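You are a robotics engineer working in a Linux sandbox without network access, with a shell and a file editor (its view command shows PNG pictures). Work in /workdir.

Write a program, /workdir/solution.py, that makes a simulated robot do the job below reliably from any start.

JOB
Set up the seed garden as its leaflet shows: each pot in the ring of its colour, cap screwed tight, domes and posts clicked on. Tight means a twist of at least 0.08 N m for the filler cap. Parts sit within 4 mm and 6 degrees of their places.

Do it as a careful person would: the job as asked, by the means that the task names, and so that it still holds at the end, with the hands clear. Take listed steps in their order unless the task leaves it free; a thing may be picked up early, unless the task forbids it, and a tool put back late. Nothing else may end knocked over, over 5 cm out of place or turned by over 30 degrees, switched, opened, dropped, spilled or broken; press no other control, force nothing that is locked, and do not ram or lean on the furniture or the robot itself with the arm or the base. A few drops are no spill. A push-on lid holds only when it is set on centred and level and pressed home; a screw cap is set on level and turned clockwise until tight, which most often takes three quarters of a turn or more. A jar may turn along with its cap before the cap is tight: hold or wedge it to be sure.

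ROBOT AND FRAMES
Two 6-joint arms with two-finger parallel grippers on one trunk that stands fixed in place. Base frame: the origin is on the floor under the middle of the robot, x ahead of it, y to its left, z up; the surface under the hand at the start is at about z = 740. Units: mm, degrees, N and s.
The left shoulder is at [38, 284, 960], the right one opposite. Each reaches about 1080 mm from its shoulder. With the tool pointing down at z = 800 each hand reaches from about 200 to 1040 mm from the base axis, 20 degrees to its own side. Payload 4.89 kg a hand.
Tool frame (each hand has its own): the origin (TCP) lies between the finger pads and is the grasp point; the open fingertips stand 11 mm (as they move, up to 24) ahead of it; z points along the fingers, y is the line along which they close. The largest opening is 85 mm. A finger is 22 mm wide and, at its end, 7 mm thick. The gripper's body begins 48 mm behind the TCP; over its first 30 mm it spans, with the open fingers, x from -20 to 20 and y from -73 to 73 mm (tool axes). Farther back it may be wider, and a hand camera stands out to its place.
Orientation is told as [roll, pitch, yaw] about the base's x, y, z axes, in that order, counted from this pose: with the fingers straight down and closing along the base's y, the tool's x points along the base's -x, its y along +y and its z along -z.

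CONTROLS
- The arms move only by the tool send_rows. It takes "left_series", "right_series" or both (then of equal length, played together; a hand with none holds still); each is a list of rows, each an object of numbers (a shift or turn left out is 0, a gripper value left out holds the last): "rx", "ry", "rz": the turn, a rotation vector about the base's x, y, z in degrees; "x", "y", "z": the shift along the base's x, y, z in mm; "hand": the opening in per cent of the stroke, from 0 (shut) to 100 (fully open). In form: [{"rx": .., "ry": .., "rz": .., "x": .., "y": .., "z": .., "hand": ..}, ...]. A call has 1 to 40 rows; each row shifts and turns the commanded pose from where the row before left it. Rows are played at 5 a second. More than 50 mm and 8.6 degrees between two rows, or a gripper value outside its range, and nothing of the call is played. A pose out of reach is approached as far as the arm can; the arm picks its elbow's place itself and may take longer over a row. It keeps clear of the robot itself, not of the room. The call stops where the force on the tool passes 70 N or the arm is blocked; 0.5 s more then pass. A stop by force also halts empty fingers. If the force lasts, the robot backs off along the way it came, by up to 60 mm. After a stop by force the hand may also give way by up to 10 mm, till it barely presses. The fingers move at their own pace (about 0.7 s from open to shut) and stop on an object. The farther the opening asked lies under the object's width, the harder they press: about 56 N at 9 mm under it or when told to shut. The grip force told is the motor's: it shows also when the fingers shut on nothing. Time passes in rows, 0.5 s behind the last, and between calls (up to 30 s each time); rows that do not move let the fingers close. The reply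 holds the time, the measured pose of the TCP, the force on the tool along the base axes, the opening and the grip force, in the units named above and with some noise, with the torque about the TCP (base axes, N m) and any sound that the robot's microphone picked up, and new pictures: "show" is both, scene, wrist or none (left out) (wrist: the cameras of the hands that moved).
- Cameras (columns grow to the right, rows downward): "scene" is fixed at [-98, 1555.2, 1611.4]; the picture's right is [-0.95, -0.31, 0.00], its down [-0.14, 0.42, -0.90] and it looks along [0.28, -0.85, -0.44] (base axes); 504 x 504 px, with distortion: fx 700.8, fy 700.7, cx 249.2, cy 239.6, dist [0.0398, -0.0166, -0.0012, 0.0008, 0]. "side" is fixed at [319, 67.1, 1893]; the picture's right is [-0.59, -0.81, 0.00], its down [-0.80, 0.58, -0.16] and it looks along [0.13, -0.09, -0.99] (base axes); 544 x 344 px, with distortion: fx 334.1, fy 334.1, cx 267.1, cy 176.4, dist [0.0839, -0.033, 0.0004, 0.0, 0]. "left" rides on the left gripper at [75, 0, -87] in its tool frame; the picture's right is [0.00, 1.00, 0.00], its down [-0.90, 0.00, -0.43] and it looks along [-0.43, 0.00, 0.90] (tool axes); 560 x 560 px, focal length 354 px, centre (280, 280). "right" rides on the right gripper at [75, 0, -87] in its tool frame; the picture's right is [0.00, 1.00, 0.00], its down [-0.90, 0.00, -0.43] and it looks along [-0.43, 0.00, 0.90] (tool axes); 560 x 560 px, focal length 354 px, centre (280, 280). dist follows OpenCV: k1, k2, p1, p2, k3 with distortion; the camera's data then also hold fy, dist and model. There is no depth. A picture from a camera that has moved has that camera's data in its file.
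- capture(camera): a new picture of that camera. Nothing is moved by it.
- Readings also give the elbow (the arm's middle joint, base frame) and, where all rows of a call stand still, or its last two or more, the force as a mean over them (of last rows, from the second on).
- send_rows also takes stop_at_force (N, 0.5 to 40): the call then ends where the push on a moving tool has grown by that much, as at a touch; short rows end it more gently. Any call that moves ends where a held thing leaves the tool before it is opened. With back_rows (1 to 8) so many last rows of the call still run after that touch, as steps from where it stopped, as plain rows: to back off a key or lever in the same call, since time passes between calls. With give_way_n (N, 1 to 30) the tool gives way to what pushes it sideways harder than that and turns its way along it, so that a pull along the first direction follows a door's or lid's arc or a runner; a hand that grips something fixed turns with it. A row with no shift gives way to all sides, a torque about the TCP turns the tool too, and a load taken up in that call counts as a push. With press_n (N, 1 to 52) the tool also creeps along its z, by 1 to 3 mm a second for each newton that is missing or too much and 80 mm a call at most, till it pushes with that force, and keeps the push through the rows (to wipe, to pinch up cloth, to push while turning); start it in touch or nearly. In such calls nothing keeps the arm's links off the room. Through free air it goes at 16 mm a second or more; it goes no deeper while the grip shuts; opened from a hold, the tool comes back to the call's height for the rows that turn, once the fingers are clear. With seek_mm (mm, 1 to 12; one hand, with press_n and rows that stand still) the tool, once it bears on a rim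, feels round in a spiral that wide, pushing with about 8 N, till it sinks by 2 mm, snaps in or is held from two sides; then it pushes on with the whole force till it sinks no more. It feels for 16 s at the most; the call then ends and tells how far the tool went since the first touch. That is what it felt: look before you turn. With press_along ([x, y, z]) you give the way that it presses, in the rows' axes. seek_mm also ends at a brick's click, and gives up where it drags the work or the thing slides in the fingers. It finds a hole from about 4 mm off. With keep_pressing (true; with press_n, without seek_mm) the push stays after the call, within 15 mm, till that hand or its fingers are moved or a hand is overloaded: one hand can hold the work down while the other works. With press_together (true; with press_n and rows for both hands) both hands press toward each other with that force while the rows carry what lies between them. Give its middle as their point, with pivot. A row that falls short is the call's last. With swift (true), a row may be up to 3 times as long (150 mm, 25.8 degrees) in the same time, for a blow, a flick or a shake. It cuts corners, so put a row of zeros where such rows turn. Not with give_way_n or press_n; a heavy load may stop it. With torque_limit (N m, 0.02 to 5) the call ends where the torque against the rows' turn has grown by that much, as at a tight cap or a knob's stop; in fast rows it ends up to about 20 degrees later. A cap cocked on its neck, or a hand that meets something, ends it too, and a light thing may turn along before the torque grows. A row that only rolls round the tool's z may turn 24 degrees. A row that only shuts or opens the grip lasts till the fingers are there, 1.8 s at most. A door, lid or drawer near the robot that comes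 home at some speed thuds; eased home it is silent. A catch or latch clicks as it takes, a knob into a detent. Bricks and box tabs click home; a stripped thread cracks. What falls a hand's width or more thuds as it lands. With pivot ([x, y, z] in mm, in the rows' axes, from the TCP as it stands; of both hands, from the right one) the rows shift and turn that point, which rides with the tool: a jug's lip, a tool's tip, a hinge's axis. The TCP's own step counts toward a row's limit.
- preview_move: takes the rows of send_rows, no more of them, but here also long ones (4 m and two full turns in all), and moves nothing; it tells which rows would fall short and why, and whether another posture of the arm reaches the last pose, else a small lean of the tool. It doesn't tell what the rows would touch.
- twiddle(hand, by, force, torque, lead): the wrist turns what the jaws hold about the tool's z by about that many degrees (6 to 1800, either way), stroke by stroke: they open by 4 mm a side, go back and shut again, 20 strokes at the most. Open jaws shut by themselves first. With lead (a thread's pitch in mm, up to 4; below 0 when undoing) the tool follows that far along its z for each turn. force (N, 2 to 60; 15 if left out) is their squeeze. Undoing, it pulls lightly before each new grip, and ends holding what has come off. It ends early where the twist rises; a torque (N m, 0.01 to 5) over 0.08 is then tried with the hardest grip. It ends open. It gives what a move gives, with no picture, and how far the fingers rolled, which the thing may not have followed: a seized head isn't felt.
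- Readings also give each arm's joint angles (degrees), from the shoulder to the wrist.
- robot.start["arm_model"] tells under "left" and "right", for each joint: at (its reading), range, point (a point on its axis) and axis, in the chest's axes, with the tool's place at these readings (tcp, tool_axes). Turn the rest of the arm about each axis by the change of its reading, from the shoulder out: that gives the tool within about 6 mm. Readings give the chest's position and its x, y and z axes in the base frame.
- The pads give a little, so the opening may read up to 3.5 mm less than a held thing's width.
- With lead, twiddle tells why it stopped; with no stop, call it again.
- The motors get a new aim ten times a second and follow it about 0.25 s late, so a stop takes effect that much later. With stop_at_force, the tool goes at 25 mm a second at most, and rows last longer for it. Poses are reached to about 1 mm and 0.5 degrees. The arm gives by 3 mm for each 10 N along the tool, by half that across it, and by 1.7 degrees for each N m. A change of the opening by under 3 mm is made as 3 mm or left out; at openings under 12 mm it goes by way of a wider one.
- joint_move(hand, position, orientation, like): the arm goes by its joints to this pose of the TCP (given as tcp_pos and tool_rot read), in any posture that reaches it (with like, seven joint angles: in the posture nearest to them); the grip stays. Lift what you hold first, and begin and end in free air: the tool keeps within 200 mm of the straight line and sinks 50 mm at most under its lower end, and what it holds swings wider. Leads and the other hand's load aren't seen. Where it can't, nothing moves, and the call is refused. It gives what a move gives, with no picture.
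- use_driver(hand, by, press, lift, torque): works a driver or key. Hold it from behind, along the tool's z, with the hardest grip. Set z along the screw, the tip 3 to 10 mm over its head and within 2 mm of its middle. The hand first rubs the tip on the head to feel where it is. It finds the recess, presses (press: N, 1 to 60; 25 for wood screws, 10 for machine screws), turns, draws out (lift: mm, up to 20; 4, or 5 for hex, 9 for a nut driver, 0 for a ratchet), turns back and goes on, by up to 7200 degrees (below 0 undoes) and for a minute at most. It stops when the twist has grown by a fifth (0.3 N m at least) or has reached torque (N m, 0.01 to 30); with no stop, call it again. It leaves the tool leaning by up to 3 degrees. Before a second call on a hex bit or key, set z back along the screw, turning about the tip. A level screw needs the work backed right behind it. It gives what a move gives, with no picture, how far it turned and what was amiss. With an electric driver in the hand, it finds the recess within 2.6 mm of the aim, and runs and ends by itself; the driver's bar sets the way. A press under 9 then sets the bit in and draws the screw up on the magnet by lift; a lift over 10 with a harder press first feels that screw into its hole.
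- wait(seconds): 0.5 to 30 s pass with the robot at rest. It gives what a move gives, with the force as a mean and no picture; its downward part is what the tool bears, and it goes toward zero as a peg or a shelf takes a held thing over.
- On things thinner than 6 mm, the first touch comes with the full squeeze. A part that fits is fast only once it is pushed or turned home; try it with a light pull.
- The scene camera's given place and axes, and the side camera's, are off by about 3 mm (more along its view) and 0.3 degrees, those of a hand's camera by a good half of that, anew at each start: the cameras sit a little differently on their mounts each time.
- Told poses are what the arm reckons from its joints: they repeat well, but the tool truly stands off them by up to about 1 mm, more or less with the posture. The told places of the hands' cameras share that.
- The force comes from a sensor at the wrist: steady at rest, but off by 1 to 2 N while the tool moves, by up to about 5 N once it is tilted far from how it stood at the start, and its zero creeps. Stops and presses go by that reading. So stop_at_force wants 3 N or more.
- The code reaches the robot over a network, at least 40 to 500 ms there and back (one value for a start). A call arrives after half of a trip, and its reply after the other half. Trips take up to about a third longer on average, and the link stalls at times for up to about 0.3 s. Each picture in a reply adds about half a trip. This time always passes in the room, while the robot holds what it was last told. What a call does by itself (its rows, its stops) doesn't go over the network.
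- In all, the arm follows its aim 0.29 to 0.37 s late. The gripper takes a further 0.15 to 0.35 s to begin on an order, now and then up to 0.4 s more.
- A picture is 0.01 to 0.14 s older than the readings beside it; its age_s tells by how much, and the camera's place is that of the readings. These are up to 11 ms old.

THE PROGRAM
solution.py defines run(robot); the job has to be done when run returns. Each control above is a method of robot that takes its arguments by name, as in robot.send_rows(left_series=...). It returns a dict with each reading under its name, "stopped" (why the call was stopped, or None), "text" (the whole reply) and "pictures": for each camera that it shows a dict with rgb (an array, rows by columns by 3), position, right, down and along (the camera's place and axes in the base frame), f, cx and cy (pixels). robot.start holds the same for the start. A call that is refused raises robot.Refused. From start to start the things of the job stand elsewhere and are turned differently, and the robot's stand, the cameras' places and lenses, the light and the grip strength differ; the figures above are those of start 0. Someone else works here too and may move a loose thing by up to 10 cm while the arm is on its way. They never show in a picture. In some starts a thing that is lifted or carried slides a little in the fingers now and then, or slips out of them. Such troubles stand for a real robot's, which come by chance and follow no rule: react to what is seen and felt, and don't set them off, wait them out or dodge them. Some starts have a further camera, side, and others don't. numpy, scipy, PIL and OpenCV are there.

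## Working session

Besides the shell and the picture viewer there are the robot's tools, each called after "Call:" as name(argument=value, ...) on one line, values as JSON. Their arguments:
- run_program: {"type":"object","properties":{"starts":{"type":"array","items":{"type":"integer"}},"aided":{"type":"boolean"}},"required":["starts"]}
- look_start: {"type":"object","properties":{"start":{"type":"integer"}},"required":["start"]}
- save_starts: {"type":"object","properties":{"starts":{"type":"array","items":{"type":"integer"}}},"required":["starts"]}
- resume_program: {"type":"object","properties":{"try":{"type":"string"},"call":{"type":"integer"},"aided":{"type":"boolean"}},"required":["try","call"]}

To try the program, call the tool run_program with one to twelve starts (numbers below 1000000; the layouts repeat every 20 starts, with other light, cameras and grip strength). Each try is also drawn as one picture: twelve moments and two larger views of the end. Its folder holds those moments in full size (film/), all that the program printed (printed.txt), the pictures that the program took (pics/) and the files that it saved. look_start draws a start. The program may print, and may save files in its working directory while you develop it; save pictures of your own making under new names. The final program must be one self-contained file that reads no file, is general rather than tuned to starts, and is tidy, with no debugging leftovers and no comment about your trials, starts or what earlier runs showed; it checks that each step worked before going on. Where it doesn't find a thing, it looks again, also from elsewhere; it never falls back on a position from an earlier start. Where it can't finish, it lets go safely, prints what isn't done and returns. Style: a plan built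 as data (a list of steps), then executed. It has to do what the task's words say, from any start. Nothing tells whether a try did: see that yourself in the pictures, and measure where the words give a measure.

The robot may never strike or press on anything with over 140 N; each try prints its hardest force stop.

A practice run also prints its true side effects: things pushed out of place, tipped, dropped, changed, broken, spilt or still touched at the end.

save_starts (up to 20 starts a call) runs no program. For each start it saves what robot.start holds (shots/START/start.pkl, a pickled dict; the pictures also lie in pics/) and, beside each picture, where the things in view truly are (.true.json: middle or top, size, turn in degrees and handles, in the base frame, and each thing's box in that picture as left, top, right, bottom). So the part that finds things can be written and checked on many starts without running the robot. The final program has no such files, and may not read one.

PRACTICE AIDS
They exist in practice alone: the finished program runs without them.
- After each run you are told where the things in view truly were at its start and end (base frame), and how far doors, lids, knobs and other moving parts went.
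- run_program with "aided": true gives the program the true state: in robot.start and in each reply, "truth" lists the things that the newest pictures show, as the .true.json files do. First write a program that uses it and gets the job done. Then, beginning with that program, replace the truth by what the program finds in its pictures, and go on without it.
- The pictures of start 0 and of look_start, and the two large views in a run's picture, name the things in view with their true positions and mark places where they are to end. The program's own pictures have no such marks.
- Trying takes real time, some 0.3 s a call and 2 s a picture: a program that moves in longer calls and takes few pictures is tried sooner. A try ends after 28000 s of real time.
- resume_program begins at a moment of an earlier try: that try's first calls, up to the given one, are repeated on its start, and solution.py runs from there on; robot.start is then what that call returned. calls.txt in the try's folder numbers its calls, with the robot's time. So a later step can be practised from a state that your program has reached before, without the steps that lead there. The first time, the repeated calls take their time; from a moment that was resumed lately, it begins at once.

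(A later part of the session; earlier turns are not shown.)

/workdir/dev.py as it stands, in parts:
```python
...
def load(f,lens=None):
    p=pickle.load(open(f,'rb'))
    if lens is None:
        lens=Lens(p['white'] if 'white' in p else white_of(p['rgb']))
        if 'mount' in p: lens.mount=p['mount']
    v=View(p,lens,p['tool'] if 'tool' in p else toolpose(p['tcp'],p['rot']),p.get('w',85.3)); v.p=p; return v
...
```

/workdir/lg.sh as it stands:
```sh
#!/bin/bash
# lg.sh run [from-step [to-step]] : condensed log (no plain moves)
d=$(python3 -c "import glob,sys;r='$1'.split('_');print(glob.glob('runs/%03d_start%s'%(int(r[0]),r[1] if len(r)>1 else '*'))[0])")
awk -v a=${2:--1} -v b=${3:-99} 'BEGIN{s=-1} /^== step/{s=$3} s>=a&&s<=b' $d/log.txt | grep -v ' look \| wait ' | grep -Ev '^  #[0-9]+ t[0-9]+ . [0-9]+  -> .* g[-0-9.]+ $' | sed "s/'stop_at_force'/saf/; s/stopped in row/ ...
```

Call:
run_program(starts=[1,2])

```text
start 1: the program ran to its end; ended at 321 s after 84 calls; force stops 0; side effects: sowing deck is still touched; picture: runs/014_start1/film.png
truly, at the start (base frame, mm): garden tank middle [485.0, 52.0, 787.0], turned -92.0 degrees; level float middle [546.0, 279.0, 790.0], turned -92.0 degrees; grow deck middle [435.0, 399.0, 765.0], turned -2.0 degrees; green net pot middle [456.0, -182.0, 780.0], turned -92.0 degrees; seed sponge middle [302.0, -247.0, 783.0], turned -92.0 degrees; purple net pot middle [304.0, -177.0, 780.0], turned -92.0 degrees; seed sponge middle [378.0, -250.0, 783.0], turned -92.0 degrees; yellow net pot middle [532.0, -184.0, 780.0], turned -92.0 degrees; seed sponge middle [454.0, -252.0, 783.0], turned -92.0 degrees; orange net pot middle [380.0, -180.0, 780.0], turned -92.0 degrees; seed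 sponge middle [530.0, -254.0, 783.0], turned -92.0 degrees; lamp bar middle [335.0, 57.0, 757.0], turned -92.0 degrees; filler cap middle [326.0, 285.0, 758.0], turned -92.0 degrees; sprouting dome middle [300.0, -317.0, 765.0], turned -92.0 degrees; sprouting dome middle [376.0, -319.0, 765.0], turned -92.0 degrees; sprouting dome middle [452.0, -322.0, 765.0], turned -92.0 degrees
truly, at the end (base frame, mm): garden tank middle [485.0, 52.0, 787.0], turned -92.0 degrees; level float middle [521.0, 117.0, 812.0], turned -138.0 degrees; grow deck middle [398.0, 490.0, 1058.0], turned 0.0 degrees; green net pot middle [456.0, -182.0, 780.0], turned -92.0 degrees; seed sponge middle [302.0, -247.0, 783.0], turned -92.0 degrees; purple net pot middle [304.0, -177.0, 780.0], turned -92.0 degrees; seed sponge middle [378.0, -250.0, 783.0], turned -92.0 degrees; yellow net pot middle [532.0, -184.0, 780.0], turned -92.0 degrees; seed sponge middle [454.0, -252.0, 783.0], turned -92.0 degrees; orange net pot middle [380.0, -180.0, 780.0], turned -92.0 degrees; seed sponge middle [530.0, -254.0, 783.0], turned -92.0 degrees; lamp bar middle [335.0, 57.0, 757.0], turned -92.0 degrees; filler cap middle [326.0, 285.0, 758.0], turned -92.0 degrees; sprouting dome middle [300.0, -317.0, 765.0], turned -92.0 degrees; sprouting dome middle [376.0, -319.0, 765.0], turned -92.0 degrees; sprouting dome middle [452.0, -322.0, 765.0], turned -92.0 degrees
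deck: the tank is nowhere to be seen
deck: the tank is nowhere to be seen
deck: the tank is nowhere to be seen

start 2: the program ran to its end; ended at 541 s after 238 calls; force stops 0; side effects: sowing purple pot is still touched; picture: runs/014_start2/film.png
truly, at the start (base frame, mm): garden tank middle [486.0, 29.0, 787.0], turned -91.0 degrees; level float middle [543.0, 256.0, 790.0], turned -91.0 degrees; grow deck middle [429.0, 374.0, 765.0], turned -1.0 degrees; green net pot middle [462.0, -206.0, 780.0], turned -91.0 degrees; seed sponge middle [310.0, -275.0, 783.0], turned -91.0 degrees; purple net pot middle [310.0, -205.0, 780.0], turned -91.0 degrees; seed sponge middle [386.0, -275.0, 783.0], turned -91.0 degrees; yellow net pot middle [538.0, -207.0, 780.0], turned -91.0 degrees; seed sponge middle [462.0, -276.0, 783.0], turned -91.0 degrees; orange net pot middle [386.0, -205.0, 780.0], turned -91.0 degrees; seed sponge middle [538.0, -277.0, 783.0], turned -91.0 degrees; lamp bar middle [336.0, 30.0, 757.0], turned -91.0 degrees; filler cap middle [323.0, 258.0, 758.0], turned -91.0 degrees; sprouting dome middle [309.0, -345.0, 765.0], turned -91.0 degrees; sprouting dome middle [385.0, -345.0, 765.0], turned -91.0 degrees; sprouting dome middle [461.0, -346.0, 765.0], turned -91.0 degrees
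truly, at the end (base frame, mm): garden tank middle [483.0, 28.0, 787.0], turned -89.0 degrees; level float middle [516.0, 96.0, 812.0], turned -42.0 degrees; grow deck middle [482.0, 27.0, 833.0], turned -89.0 degrees; green net pot middle [460.0, 126.0, 817.0], turned -134.0 degrees; seed sponge middle [463.0, -6.0, 823.0], turned -109.0 degrees; purple net pot middle [402.0, 521.0, 1033.0], turned -177.0 degrees; seed sponge middle [465.0, -71.0, 823.0], turned -89.0 degrees; yellow net pot middle [463.0, -6.0, 817.0], turned -134.0 degrees; seed sponge middle [462.0, -276.0, 783.0], turned -91.0 degrees; orange net pot middle [466.0, -72.0, 817.0], turned -89.0 degrees; seed sponge middle [402.0, 520.0, 1039.0], turned -116.0 degrees; lamp bar middle [336.0, 30.0, 757.0], turned -91.0 degrees; filler cap middle [518.0, -38.0, 837.0], turned 139.0 degrees; sprouting dome middle [309.0, -345.0, 765.0], turned -91.0 degrees; sprouting dome middle [385.0, -345.0, 765.0], turned -91.0 degrees; sprouting dome middle [461.0, -346.0, 765.0], turned -91.0 degrees
sponge 2: the fingers did not close on the sponge 2
sponge 3: the sponge 3 does not sit in its place
sponge 3: the fingers did not close on the sponge 3
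sponge 3: the fingers did not close on the sponge 3
```

```bash
cd /workdir; W=200 ./lg.sh 14_1 1 1 | head -12; echo; W=230 ./lg.sh 14_2 1 6
```

```text
== step 1 deck -> tank  (call 40, real 138s)
  #41 t105 l 13 [32.0] -> [436.0 431.4 908.2] [0.2 0.0 -1.6] F[0.4 -0.1 -0.1] T[0.020 0.010 0.000] w31.6 g0.1 
     follow deck [42] 0.99 [435.4 399.6 751.5] h-1.5 l0.0 d[-0.0 -0.2 0.0] 
     follow deck [42, 44] 0.97 [435.6 399.9 751.5] h-1.5 l0.0 d[0.2 0.3 0.0] 
  #45 t110 l 11 {saf: 6} -> [436.7 430.9 788.2] [-0.1 -0.1 -1.6] F[-0.2 -0.3 0.4] T[0.030 -0.050 0.000] w31.6 g0.1 
  #46 t112 l 2 [0.0] -> [436.7 430.9 788.2] [-0.1 -0.1 -1.6] F[-0.3 -0.5 1.1] T[0.090 -0.010 0.020] w12.0 g44.5 
     follow tank [48] 0.41 [485.3 54.7 751.5] h-91.4 l0.0 d[-0.2 1.6 0.0] 
     search tank #48 z751 8.3s 0.43 [486 54 751]; 0.30 [485 55 751]
     search tank #50 z751 8.7s 0.49 [485 53 752]; 0.42 [485 53 752]
     search tank #52 z751 8.6s 0.45 [485 54 752]; 0.29 [485 54 751]
     search tank #54 z751 8.3s 0.17 [493 159 752]; 0.13 [542 129 751]
     search tank #56 z751 8.6s 0.69 [483 1 752]; 0.60 [482 -29 752]

== step 1 deck -> tank  (call 40, real 142s)
  #41 t110 l 13 [32.0] -> [427.2 406.6 907.9] [-0.2 -0.1 -0.4] F[0.1 0.2 -0.6] T[0.010 -0.080 0.000] w32.3 g0.1 
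     follow deck [42] 1.00 [427.8 375.2 751.0] h-0.3 l0.0 d[0.3 0.1 0.0] 
     follow deck [42, 44] 1.00 [427.9 375.1 751.0] h-0.3 l0.0 d[0.1 -0.1 0.0] 
  #45 t116 l 11 {saf: 6} -> [428.0 406.7 787.5] [0.3 0.0 -0.5] F[-0.9 -0.2 -0.2] T[0.040 -0.120 0.000] w32.3 g0.0 
  #46 t118 l 2 [0.0] -> [428.0 406.2 787.7] [0.3 0.0 -0.5] F[-1.4 -0.1 0.9] T[-0.140 0.290 -0.030] w12.0 g55.0 
     follow tank [48] 0.53 [484.4 31.2 751.0] h-90.4 l0.0 d[-0.1 1.4 0.0] 
     load deck [48] 0.96 [316.6 0.9 957.1] h-90.4 l0.3 d[-0.6 0.1 -0.1] in hand [-0.7 -31.2 36.4] [0.3 0.1 -0.2]
     load deck [50] 0.91 [484.5 32.0 874.2] h-90.4 l0.2 d[0.2 -0.3 0.8] in hand [-0.5 -31.5 37.2] [0.4 0.0 -0.2]
  #53 t137 l 21 {saf: 5} -> [515.4 30.8 856.1] [0.3 0.0 -90.6] F[0.2 0.1 -1.8] T[-0.010 -0.010 0.010] w12.0 g54.3 row 21: TOUCH
  #54 t139 l 2 [23.0] -> [515.4 30.8 855.7] [0.2 -0.1 -90.6] F[-0.1 0.4 -0.4] T[-0.040 0.000 0.020] w23.2 g0.0 
     verify deck [58, 56] 0.98 [484.1 30.8 818.5] h-90.4 l0.0 d[-0.4 -0.4 -0.7] 
     verify deck [58] 0.99 [484.0 30.9 819.2] h-90.4 l0.0 d[-0.4 -0.3 0.0] 
== step 2 cap -> deck  (call 59, real 194s)
  #60 t151 l 14 [54.0] -> [321.5 259.2 949.2] [-0.1 0.3 -0.1] F[-1.0 0.5 0.2] T[-0.010 -0.160 0.010] w54.0 g0.0 
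     follow cap [61] 0.86 [321.2 259.1 751.0] h-0.0 l0.0 d[-0.6 -0.1 0.0] 
     follow cap [61, 63] 0.85 [321.2 259.2 751.0] h-0.0 l0.0 d[-0.0 0.1 0.0] 
  #64 t157 l 10 {saf: 6} -> [321.0 259.5 776.9] [0.0 0.0 -0.1] F[-0.4 0.6 0.5] T[-0.090 -0.050 0.010] w54.0 g0.0 
  #65 t159 l 2 [22.0] -> [321.1 259.5 776.9] [0.0 0.0 -0.1] F[-0.3 0.6 0.5] T[-0.110 -0.050 0.020] w34.0 g54.2 
     follow deck [67] 0.97 [483.8 30.5 819.2] h-90.5 l0.0 d[-0.3 -0.4 0.0] 
     load cap [67] 0.64 [547.8 -3.4 904.8] h44.7 l0.3 d[-1.6 1.9 0.4] in hand [-1.6 1.6 26.4] [-0.0 -0.1 -0.0]
     load cap [69] 0.74 [517.4 -35.2 862.4] h44.7 l0.3 d[-0.4 0.2 0.0] in hand [-2.0 1.8 26.4] [-0.0 -0.2 -0.0]
  #71 t173 l 9 {saf: 5} -> [517.5 -38.2 860.1] [0.0 0.3 44.3] F[-1.0 -0.6 0.1] T[0.090 -0.170 0.020] w34.0 g54.4 row 9: TOUCH
  #72 t214 l twiddle {'by': 900, 'force': 20, 'torque': 0.15, 'lead': 3} -> [519.5 -37.3 855.2] [-1.1 -0.7 -89.1] F[-0.2 0.5 -0.8] T[-0.080 -0.010 0.010] w50.8 g0.0 fingers rolled: 541.0 | strokes: 5 | stopped: the twist at the wr
     verify cap [76, 74] 0.85 [517.6 -36.4 829.2] h-90.5 l0.0 d[0.3 -0.7 -1.7] 
     verify cap [76] 0.85 [517.4 -36.1 831.0] h-90.5 l0.0 d[0.1 -0.4 0.0] 
== step 3 orange pot -> deck  (call 77, real 322s)
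     fit deck [88] 0.98 [483.2 28.7 817.2] h-88.2 l0.0 d[-0.5 -1.9 -1.9] 
     fit deck [80, 82, 84, 86, 88] 0.99 [484.2 27.6 817.8] h-88.3 l0.3 d[1.0 -1.0 0.6] mount [0.60 1.01 0.19][-0.04 0.08 0.11]
  #89 t249 r 14 [61.4] -> [386.3 -205.3 936.8] [-0.2 0.1 0.0] F[0.2 0.1 -0.3] T[-0.080 0.040 0.000] w61.2 g0.0 
     follow orange pot [90] 0.73 [387.1 -205.3 751.0] h-0.0 l0.0 d[0.8 0.7 0.0] 
     follow orange pot [90, 92] 0.72 [387.1 -205.4 751.0] h-0.0 l0.0 d[0.0 -0.1 0.0] 
  #93 t256 r 10 {saf: 6} -> [386.7 -205.2 816.4] [0.4 -0.2 0.0] F[0.2 0.6 0.1] T[-0.080 0.040 0.010] w61.2 g0.0 
  #94 t259 r 2 [36.4] -> [386.7 -205.2 816.6] [0.4 -0.2 0.0] F[0.2 0.1 0.3] T[-0.020 0.050 0.010] w42.0 g32.3 
     follow deck [96] 0.96 [484.0 27.5 819.2] h-88.3 l0.0 d[-0.2 -0.1 0.0] 
     load orange pot [96] 0.62 [506.6 -70.3 871.0] h1.4 l0.6 d[0.1 0.2 -0.4] in hand [-0.1 -0.5 66.6] [0.5 -0.4 0.0]
     load orange pot [98] 0.69 [466.4 -72.2 852.0] h1.9 l0.2 d[-0.0 -0.2 -0.2] in hand [-0.1 -0.7 66.4] [0.6 -0.3 0.0]
  #100 t274 r 25 {saf: 5} -> [467.5 -71.8 853.5] [0.6 0.1 1.9] F[0.2 0.0 0.8] T[-0.010 0.000 0.000] w42.0 g31.8 row 25: TOUCH
  #101 t276 r 2 [52.4] -> [467.5 -71.8 853.5] [0.6 0.1 1.9] F[0.1 0.0 0.3] T[0.010 0.000 0.010] w51.9 g0.1 
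     verify orange pot [105, 103] 0.73 [468.5 -70.9 786.1] h-88.3 l0.0 d[1.4 1.1 -2.5] 
     verify orange pot [105] 0.80 [468.3 -70.9 788.7] h-88.3 l0.0 d[1.2 1.1 0.0] 
== step 4 yellow pot -> deck  (call 106, real 396s)
  #107 t286 r 6 [61.4] -> [538.1 -207.3 936.1] [0.2 -0.2 0.0] F[0.2 -0.0 -0.3] T[-0.050 0.060 -0.010] w62.0 g0.1 
     follow yellow pot [108] 0.67 [539.1 -206.6 751.0] h0.0 l0.0 d[1.2 0.8 0.0] 
     follow yellow pot [108, 110] 0.72 [539.1 -206.8 751.0] h0.0 l0.0 d[0.0 -0.1 0.0] 
  #111 t292 r 10 {saf: 6} -> [539.0 -206.8 816.1] [0.1 0.2 0.0] F[-0.1 0.0 0.1] T[0.020 0.010 0.020] w62.0 g0.1 
  #112 t295 r 2 [36.4] -> [539.0 -206.8 816.3] [-0.4 0.0 0.0] F[-0.0 0.0 0.1] T[0.050 0.030 0.020] w42.0 g32.0 
     follow deck [114] 0.99 [484.1 27.7 819.2] h-88.3 l0.0 d[0.0 0.1 0.0] 
     load yellow pot [114] 0.80 [494.0 -31.1 872.0] h-43.3 l0.6 d[-0.3 0.5 -0.6] in hand [-0.4 1.0 66.1] [-0.4 -0.7 -0.0]
     load yellow pot [116] 0.78 [465.0 -5.6 852.0] h-43.2 l0.3 d[0.6 0.3 -0.2] in hand [0.2 1.4 65.9] [-0.5 -0.4 -0.0]
  #118 t310 r 25 {saf: 5} -> [465.0 -6.8 853.3] [-0.2 0.5 -43.2] F[0.1 -0.1 0.1] T[0.030 0.020 0.010] w42.0 g32.2 row 25: TOUCH
  #119 t312 r 2 [52.4] -> [464.9 -6.9 853.3] [-0.2 0.5 -43.2] F[0.1 -0.2 -0.1] T[0.040 0.000 0.000] w51.9 g0.1 
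     verify yellow pot [123, 121] 0.74 [465.5 -5.7 787.2] h-88.3 l0.0 d[0.4 0.2 -1.5] 
     verify yellow pot [123] 0.82 [465.3 -5.3 788.7] h-88.3 l0.0 d[0.3 0.6 0.0] 
== step 5 purple pot -> deck  (call 124, real 444s)
  #125 t322 r 8 [61.4] -> [310.3 -205.8 935.3] [0.0 0.1 -0.2] F[-0.1 -0.2 -0.1] T[-0.060 0.060 0.010] w62.0 g0.0 
     follow purple pot [126] 0.75 [311.1 -204.7 751.0] h0.0 l0.0 d[0.7 0.7 0.0] 
     follow purple pot [126, 128] 0.72 [311.2 -204.7 751.0] h0.0 l0.0 d[0.1 0.0 0.0] 
  #129 t328 r 10 {saf: 6} -> [311.6 -205.2 816.4] [0.0 0.1 0.3] F[0.3 -0.1 0.1] T[0.020 0.060 0.030] w62.0 g0.0 
  #130 t331 r 2 [36.4] -> [311.5 -205.2 816.6] [0.0 0.1 0.3] F[0.2 0.1 0.3] T[0.020 0.000 0.020] w42.0 g31.8 
     follow deck [132] 0.92 [484.1 27.5 819.2] h-88.3 l0.0 d[0.0 -0.2 0.0] 
     load purple pot [132] 0.75 [491.4 34.2 871.5] h-43.4 l0.8 d[0.5 0.2 -0.4] in hand [0.6 0.7 66.6] [-0.0 -0.6 0.0]
     load purple pot [134] 0.67 [462.9 60.1 852.2] h-58.0 l0.2 d[0.0 0.4 -0.1] in hand [0.7 1.1 66.5] [-0.2 -0.5 0.0]
  #136 t347 r 25 {saf: 5} -> [463.1 58.2 853.4] [-0.1 0.6 -58.0] F[0.1 0.1 0.4] T[0.000 0.050 0.020] w42.0 g31.9 row 25: TOUCH
  #137 t349 r 2 [52.4] -> [463.2 58.2 853.4] [-0.1 0.6 -58.0] F[0.2 -0.0 0.3] T[0.020 0.030 0.010] w51.9 g0.1 
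     verify purple pot [141, 139] 0.74 [463.7 60.2 788.0] h-88.3 l0.0 d[0.6 0.4 -0.7] 
     verify purple pot [141] 0.91 [463.5 60.4 788.7] h-88.3 l0.0 d[0.4 0.6 0.0] 
== step 6 green pot -> deck  (call 142, real 491s)
  #143 t358 r 10 [61.4] -> [462.7 -206.5 936.1] [0.0 -0.4 0.0] F[0.1 0.1 -0.2] T[-0.090 0.000 0.000] w62.0 g0.1 
     follow green pot [144] 0.71 [463.2 -206.1 751.0] h0.0 l0.0 d[1.0 0.9 0.0] 
     follow green pot [144, 146] 0.70 [463.0 -206.1 751.0] h0.0 l0.0 d[-0.1 -0.1 0.0] 
  #147 t365 r 10 {saf: 6} -> [462.9 -205.8 815.7] [-0.1 0.1 0.0] F[-0.1 -0.1 0.5] T[0.030 0.000 0.020] w62.0 g0.0 
  #148 t367 r 2 [36.4] -> [462.9 -205.8 815.9] [-0.1 0.1 0.0] F[0.1 -0.1 0.5] T[0.040 0.040 0.010] w42.0 g31.6 
     follow deck [150] 0.95 [483.8 27.7 819.2] h-88.3 l0.0 d[-0.3 0.2 0.0] 
     load green pot [150] 0.63 [490.0 100.4 871.1] h-43.4 l0.4 d[0.1 0.8 -0.1] in hand [-0.1 0.6 66.3] [-0.1 -0.5 -0.0]
     load green pot [152] 0.60 [460.6 126.9 851.6] h-43.4 l0.3 d[0.2 0.3 -0.3] in hand [0.0 0.9 66.0] [-0.0 -0.4 -0.0]
  #154 t384 r 25 {saf: 5} -> [460.9 125.3 852.8] [0.2 0.4 -43.4] F[0.0 0.2 1.0] T[0.020 0.020 0.030] w42.0 g31.5 row 25: TOUCH
  #155 t386 r 2 [52.4] -> [460.9 125.4 852.8] [0.2 0.4 -43.4] F[0.1 0.1 0.3] T[-0.010 0.050 0.020] w51.9 g0.0 
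     verify green pot [159, 157] 0.72 [461.8 126.3 786.7] h-88.3 l0.0 d[1.0 0.2 -2.0] 
     verify green pot [159] 0.89 [460.9 126.5 788.7] h-88.3 l0.0 d[0.1 0.5 0.0] 
```

```bash
cd /workdir && W=215 ./lg.sh 14_2 7 99 | sed 's/ T\[[^]]*\]//'
```

```text
== step 7 sponge 1 -> orange pot  (call 160, real 542s)
  #161 t396 r 11 [44.8] -> [385.2 -276.6 943.0] [-0.1 -0.3 -0.2] F[0.1 -0.3 -0.4] w44.8 g0.1 
     follow sponge 1 [162] 0.80 [386.4 -275.1 751.0] h0.0 l0.0 d[0.7 1.3 0.0] 
     follow sponge 1 [162, 164] 0.74 [386.3 -275.1 751.0] h0.0 l0.0 d[-0.2 -0.0 0.0] 
  #165 t402 r 10 {saf: 6} -> [386.2 -275.1 823.0] [-0.2 0.1 -0.2] F[0.0 -0.1 -0.1] w44.8 g0.1 
  #166 t404 r 2 [20.3] -> [386.1 -275.1 823.2] [-0.2 0.1 -0.2] F[0.1 0.1 0.4] w20.9 g3.3 
     follow deck [168] 0.95 [484.2 27.8 819.2] h-88.3 l0.0 d[0.5 0.1 0.0] 
     follow orange pot [168] 0.86 [467.8 -70.6 788.7] h-88.3 l0.0 d[-0.5 0.0 0.0] 
     load sponge 1 [168] 0.99 [509.7 -69.4 876.5] h1.8 l1.3 d[-1.4 0.1 1.3] in hand [-1.7 0.3 75.0] [-0.1 -1.1 -0.0]
     load sponge 1 [170] 0.94 [468.8 -71.2 870.7] h1.8 l0.4 d[-0.5 -0.6 0.0] in hand [-2.2 -0.3 75.0] [-0.1 -1.2 -0.0]
  #172 t417 r 15 {saf: 5} -> [467.2 -70.4 871.9] [0.1 1.5 1.8] F[0.0 0.1 0.0] w20.9 g3.0 
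  #173 t419 r 2 [35.8] -> [467.2 -70.4 871.9] [0.1 1.5 1.8] F[0.1 -0.0 -0.0] w35.6 g0.2 
     verify sponge 1 [177, 175] 0.82 [467.5 -71.0 790.4] h-88.3 l0.0 d[-0.3 -0.4 -1.3] 
     verify sponge 1 [177] 0.84 [467.4 -70.9 791.7] h-88.3 l0.0 d[-0.4 -0.3 0.0] 
== step 8 sponge 2 -> yellow pot  (call 178, real 583s)
  #179 t428 r 9 [44.8] -> [309.7 -274.9 941.7] [0.3 0.1 0.0] F[-0.3 -0.3 -0.2] w44.4 g0.1 
     follow sponge 2 [180] 0.91 [310.3 -274.6 751.0] h0.0 l0.0 d[0.3 0.9 0.0] 
     follow sponge 2 [180, 182] 0.78 [310.1 -274.7 751.0] h0.0 l0.0 d[-0.2 -0.2 0.0] 
  #183 t434 r 10 {saf: 6} -> [310.1 -275.3 822.5] [-0.1 -0.2 0.0] F[-0.1 0.0 0.4] w44.4 g0.1 
  #184 t436 r 2 [20.3] -> [310.1 -275.4 822.8] [-0.1 -0.2 0.0] F[0.1 -0.0 0.3] w30.0 g0.1 row 2: the held thing left the tool; the commanded pose is now the measured one
  MISHAP the fingers did not close on the sponge 2
== step 8 sponge 2 -> yellow pot  (call 185, real 599s)
  #186 t440 r 4 [44.8] -> [309.2 -274.4 942.7] [-0.2 -0.1 0.0] F[-0.1 -0.1 -0.2] w45.2 g0.0 heard: thud
     follow sponge 2 [187] 0.85 [309.7 -274.9 751.0] h0.0 l0.0 d[-0.4 -0.2 0.0] 
     follow sponge 2 [187, 189] 0.77 [309.6 -275.0 751.0] h0.0 l0.0 d[-0.1 -0.1 0.0] 
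  #190 t446 r 10 {saf: 6} -> [309.9 -275.2 822.3] [-0.2 0.0 0.0] F[0.1 0.1 0.3] w45.2 g0.0 
  #191 t448 r 2 [20.3] -> [309.9 -275.1 822.5] [-0.2 0.0 0.0] F[0.0 0.1 0.3] w20.9 g2.7 
     follow deck [193] 0.97 [484.2 27.6 819.2] h-88.3 l0.0 d[-0.0 -0.1 0.0] 
     follow yellow pot [193] 0.79 [465.6 -5.6 788.7] h-88.3 l0.0 d[0.2 -0.3 0.0] 
     load sponge 2 [193] 0.99 [506.6 -3.3 877.2] h1.5 l1.3 d[-1.4 -0.0 1.2] in hand [-1.1 0.3 74.1] [-0.2 -1.2 -0.0]
     load sponge 2 [195] 0.90 [465.0 -6.1 871.2] h1.6 l0.4 d[0.3 -0.0 -0.3] in hand [-0.8 0.3 73.9] [-0.3 -1.1 -0.0]
  #197 t462 r 15 {saf: 5} -> [466.0 -5.8 872.1] [-0.2 0.9 1.6] F[0.2 0.2 0.0] w20.9 g2.6 
  #198 t464 r 2 [35.8] -> [466.0 -5.8 872.2] [-0.2 0.9 1.6] F[0.1 0.1 0.1] w35.6 g0.0 
     verify sponge 2 [202, 200] 0.63 [464.8 -5.8 789.9] h-88.3 l0.0 d[-0.8 -0.2 -1.8] 
     verify sponge 2 [202] 0.67 [464.6 -5.8 791.7] h-88.3 l0.0 d[-1.0 -0.2 0.0] 
== step 9 sponge 3 -> purple pot  (call 203, real 641s)
  #204 t473 r 9 [44.8] -> [536.7 -277.5 942.6] [-0.3 -0.2 0.2] F[0.1 -0.1 -0.2] w44.4 g0.1 
     follow sponge 3 [205] 0.83 [538.2 -276.9 751.0] h-0.0 l0.0 d[1.2 0.7 0.0] 
     follow sponge 3 [205, 207] 0.71 [537.9 -276.9 751.0] h-0.0 l0.0 d[-0.2 -0.0 0.0] 
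  #208 t479 r 10 {saf: 6} -> [538.1 -277.1 822.2] [0.2 -0.1 0.2] F[0.2 0.6 0.2] w44.4 g0.1 
  #209 t480 r 2 [20.3] -> [538.1 -277.1 822.6] [0.2 -0.1 -0.3] F[0.1 0.1 0.2] w19.6 g4.7 
     follow deck [211] 0.86 [484.2 27.5 819.2] h-88.3 l0.0 d[0.0 -0.2 0.0] 
     follow purple pot [211] 0.87 [463.4 60.2 788.7] h-88.3 l0.0 d[-0.3 -0.3 0.0] 
     load sponge 3 [211] 0.87 [507.9 62.8 868.4] h1.7 l3.2 d[-5.5 -0.1 9.3] in hand [-5.2 -0.2 82.3] [0.2 3.0 -0.0]
     load sponge 3 [213] 0.89 [463.0 60.7 870.4] h1.7 l0.4 d[0.5 0.3 -0.3] in hand [-4.7 0.2 82.0] [0.1 3.3 -0.0]
  #215 t496 r 17 {saf: 5} -> [454.9 59.7 873.4] [0.4 -3.5 1.7] F[2.1 -0.2 2.5] w19.6 g4.8 
  #216 t498 r 2 [35.8] -> [453.9 59.5 872.2] [0.3 -3.0 1.7] F[0.8 0.2 0.5] w36.0 g0.0 
     verify sponge 3 [220, 218] 0.76 [460.2 58.8 789.8] h-88.3 l0.0 d[-3.2 -1.4 -1.8] 
  MISHAP the sponge 3 does not sit in its place
== step 9 sponge 3 -> purple pot  (call 221, real 696s)
  #223 t513 l 13 [44.8] -> [462.8 60.0 984.1] [-0.1 0.2 1.5] F[-0.8 0.5 0.5] w44.4 g0.1 
     follow sponge 3 [224] 0.90 [456.6 59.6 791.7] h-88.3 l0.0 d[-6.7 -0.6 0.0] 
     follow sponge 3 [224, 226] 0.87 [456.4 59.8 791.7] h-88.3 l0.0 d[-0.2 0.2 0.0] 
  #227 t519 l 10 {saf: 6} -> [456.8 59.6 865.0] [0.1 -0.1 1.6] F[-0.9 0.7 1.0] w44.4 g0.0 
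  #228 t521 l 2 [20.3] -> [456.8 59.5 865.1] [0.1 -0.1 1.6] F[-0.9 0.7 1.0] w33.2 g54.8 
  MISHAP the fingers did not close on the sponge 3
== step 9 sponge 3 -> purple pot  (call 229, real 718s)
  #230 t525 l 4 [44.8] -> [456.8 59.8 985.1] [-0.2 0.1 1.6] F[-1.4 0.8 0.5] w44.8 g0.0 heard: thud
     follow sponge 3 [231] 0.92 [459.6 60.3 791.7] h-88.3 l0.0 d[3.2 0.5 0.0] 
     follow sponge 3 [231, 233] 0.89 [459.4 60.2 791.7] h-88.3 l0.0 d[-0.2 -0.0 0.0] 
  #234 t531 l 10 {saf: 6} -> [459.3 60.4 864.8] [0.1 -0.1 1.5] F[-0.8 1.2 0.7] w44.8 g0.2 
  #235 t533 l 2 [20.3] -> [459.3 60.4 865.0] [0.1 -0.1 2.0] F[-0.7 1.1 0.8] w34.9 g54.8 
  MISHAP the fingers did not close on the sponge 3
== end real 747s
```

```bash
cd /workdir && python3 show.py 14_1 t1.png 420 2 48 56 && python3 show.py 14_2 t2.png 420 2 50 211c && python3 -c "
import cv2,numpy as np
cv2.imwrite('t.png',np.vstack([cv2.imread('t1.png'),cv2.imread('t2.png')]))"; python3 -c "
import json;d=json.load(open('/workdir/shots/0/pics/000_left.true.json'));print(d if not isinstance(d,list) else d[:2])" | cut -c1-900
```

```text
{'time_s': 0.0, 'things': [{'name': 'garden tank', 'centre': [525.0, 91.0, 787.0], 'size': [342.0, 120.0, 75.0], 'yaw': -90.0, 'tilt': 0, 'foot_top_z': [750.0, 825.0], 'box': [0, 0, 374, 93]}, {'name': 'level float', 'centre': [581.0, 319.0, 790.0], 'size': [26.0, 26.0, 80.0], 'yaw': -90.0, 'tilt': 0, 'foot_top_z': [750.0, 830.0], 'box': [410, 70, 471, 104]}, {'name': 'grow deck', 'centre': [466.0, 436.0, 765.0], 'size': [286.0, 126.0, 31.0], 'yaw': 0.0, 'tilt': 0, 'foot_top_z': [750.0, 781.0], 'box': [483, 0, 560, 123]}, {'name': 'green net pot', 'centre': [501.0, -144.0, 780.0], 'size': [42.0, 42.0, 60.0], 'yaw': -90.0, 'tilt': 0, 'foot_top_z': [750.0, 810.0]}, {'name': 'seed sponge', 'centre':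 [349.0, -213.0, 783.0], 'size': [25.0, 25.0, 66.0], 'yaw': -90.0, 'tilt': 0, 'foot_top_z': [750.0, 816.0]}, {'name': 'purple net pot', 'centre': [349.0, -143.0, 780.0], 'size': [42.0, 42.0, 60.0
```

View /workdir/t.png

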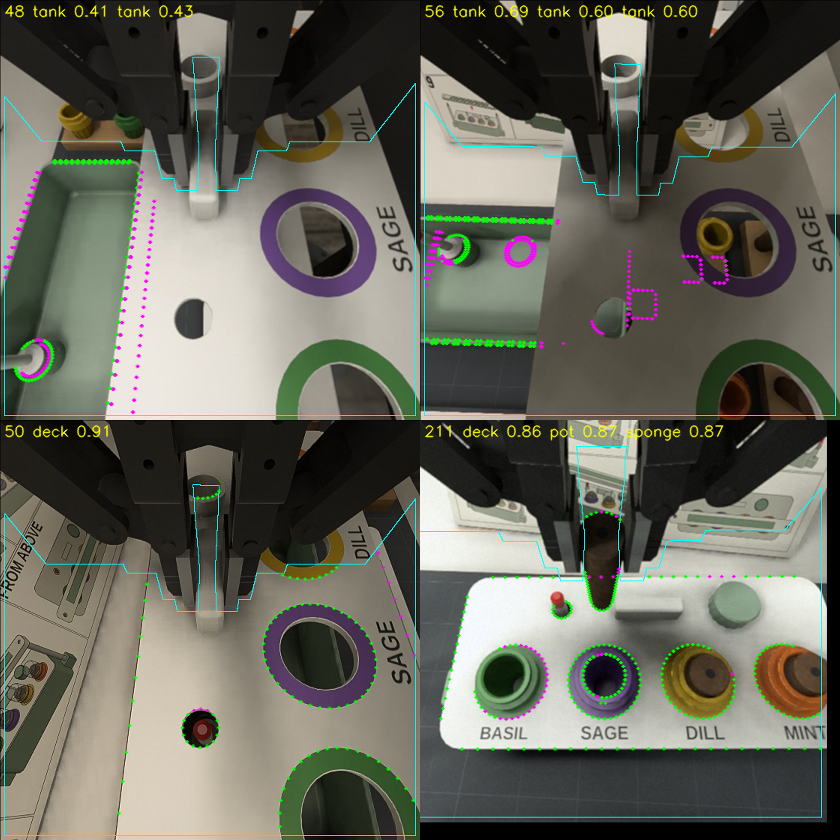

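```bash
cd /workdir && grep -B2 -A2 -h "left the tool" runs/*/log.txt | cut -c1-210; grep -n "#18[3-6]" runs/014_start2/log.txt | cut -c1-160; sed -n 183,187p runs/014_start2/calls.txt | cut -c1-200
```

```text
  #263 t622 r 3  -> [347.8 -212.2 862.6] [0.1 0.1 -0.1] F[0.6 0.3 1.0] T[-0.060 0.090 -0.010] w46.8 g0.0 
  #264 t624 r 9 {'stop_at_force': 6} -> [348.4 -212.3 825.6] [0.1 0.1 -0.1] F[0.7 0.6 1.2] T[-0.060 0.100 -0.010] w46.8 g0.0 
  #265 t627 r 3 [20.5] -> [348.5 -212.3 826.0] [0.0 0.1 -0.1] F[0.6 0.6 1.5] T[-0.100 0.060 0.000] w21.6 g3.8 stopped in row 3 (right hand): the held thing left the tool; the commanded pose is now the measured 
  #266 t629 r 6  -> [347.9 -212.4 856.1] [0.1 0.1 -0.1] F[0.5 0.4 0.7] T[-0.080 0.070 -0.020] w21.2 g3.9 
  #267 t634 r 20  -> [529.0 190.9 1004.3] [0.0 0.1 0.0] F[0.8 0.7 1.1] T[-0.020 0.110 -0.010] w21.2 g3.1 
--
  #289 t688 r 3 [37.0] -> [347.8 -282.7 776.1] [-0.3 -0.2 0.2] F[0.6 0.3 1.4] T[-0.060 0.070 -0.030] w41.2 g19.8 
  #290 t690 r 6  -> [347.8 -282.6 806.0] [-0.3 -0.2 0.2] F[0.5 0.3 0.9] T[-0.060 0.060 -0.010] w41.2 g19.7 
  #291 t692 r 16  -> [347.8 -283.1 904.4] [-0.4 -0.4 0.2] F[0.5 0.5 1.0] T[-0.080 0.050 -0.040] w37.2 g0.1 stopped in row 4 (right hand): the held thing left the tool; the commanded pose is now the measured one
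  MISHAP the right arm was stopped: stopped in row 4 (right hand): the held thing left the tool; the commanded pose is now the measured one
Traceback (most recent call last):
  File "solution.py", line 1044, in run
--
  File "solution.py", line 611, in move
    raise Mishap(f"the {self.side} arm was stopped: {stopped}")
<run_path>.Mishap: the right arm was stopped: stopped in row 4 (right hand): the held thing left the tool; the commanded pose is now the measured one

== end real 890s
--
     follow sponge 2 [180, 182] 0.78 [310.1 -274.7 751.0] h0.0 l0.0 d[-0.2 -0.2 0.0] 
  #183 t434 r 10 {'stop_at_force': 6} -> [310.1 -275.3 822.5] [-0.1 -0.2 0.0] F[-0.1 0.0 0.4] T[0.030 0.010 0.010] w44.4 g0.1 
  #184 t436 r 2 [20.3] -> [310.1 -275.4 822.8] [-0.1 -0.2 0.0] F[0.1 -0.0 0.3] T[0.020 0.040 0.020] w30.0 g0.1 stopped in row 2 (right hand): the held thing left the tool; the commanded pose is now the measured
  MISHAP the fingers did not close on the sponge 2
  #185 t438 r 5  -> [309.9 -275.5 862.6] [-0.1 -0.2 0.0] F[-0.2 0.1 -0.5] T[-0.010 -0.010 0.000] w19.6 g5.2 
268:  #183 t434 r 10 {'stop_at_force': 6} -> [310.1 -275.3 822.5] [-0.1 -0.2 0.0] F[-0.1 0.0 0.4] T[0.030 0.010 0.010] w44.4 g0.1 
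269:  #184 t436 r 2 [20.3] -> [310.1 -275.4 822.8] [-0.1 -0.2 0.0] F[0.1 -0.0 0.3] T[0.020 0.040 0.020] w30.0 g0.1 stopped in row 2 (right hand): the held thing
271:  #185 t438 r 5  -> [309.9 -275.5 862.6] [-0.1 -0.2 0.0] F[-0.2 0.1 -0.5] T[-0.010 -0.010 0.000] w19.6 g5.2 
273:  #186 t440 r 4 [44.8] -> [309.2 -274.4 942.7] [-0.2 -0.1 0.0] F[-0.1 -0.1 -0.2] T[0.010 0.040 0.000] w45.2 g0.0 heard: thud
183 433.7 s send_rows
184 436.1 s send_rows
185 438.0 s send_rows
186 440.3 s send_rows
187 440.6 s capture
```

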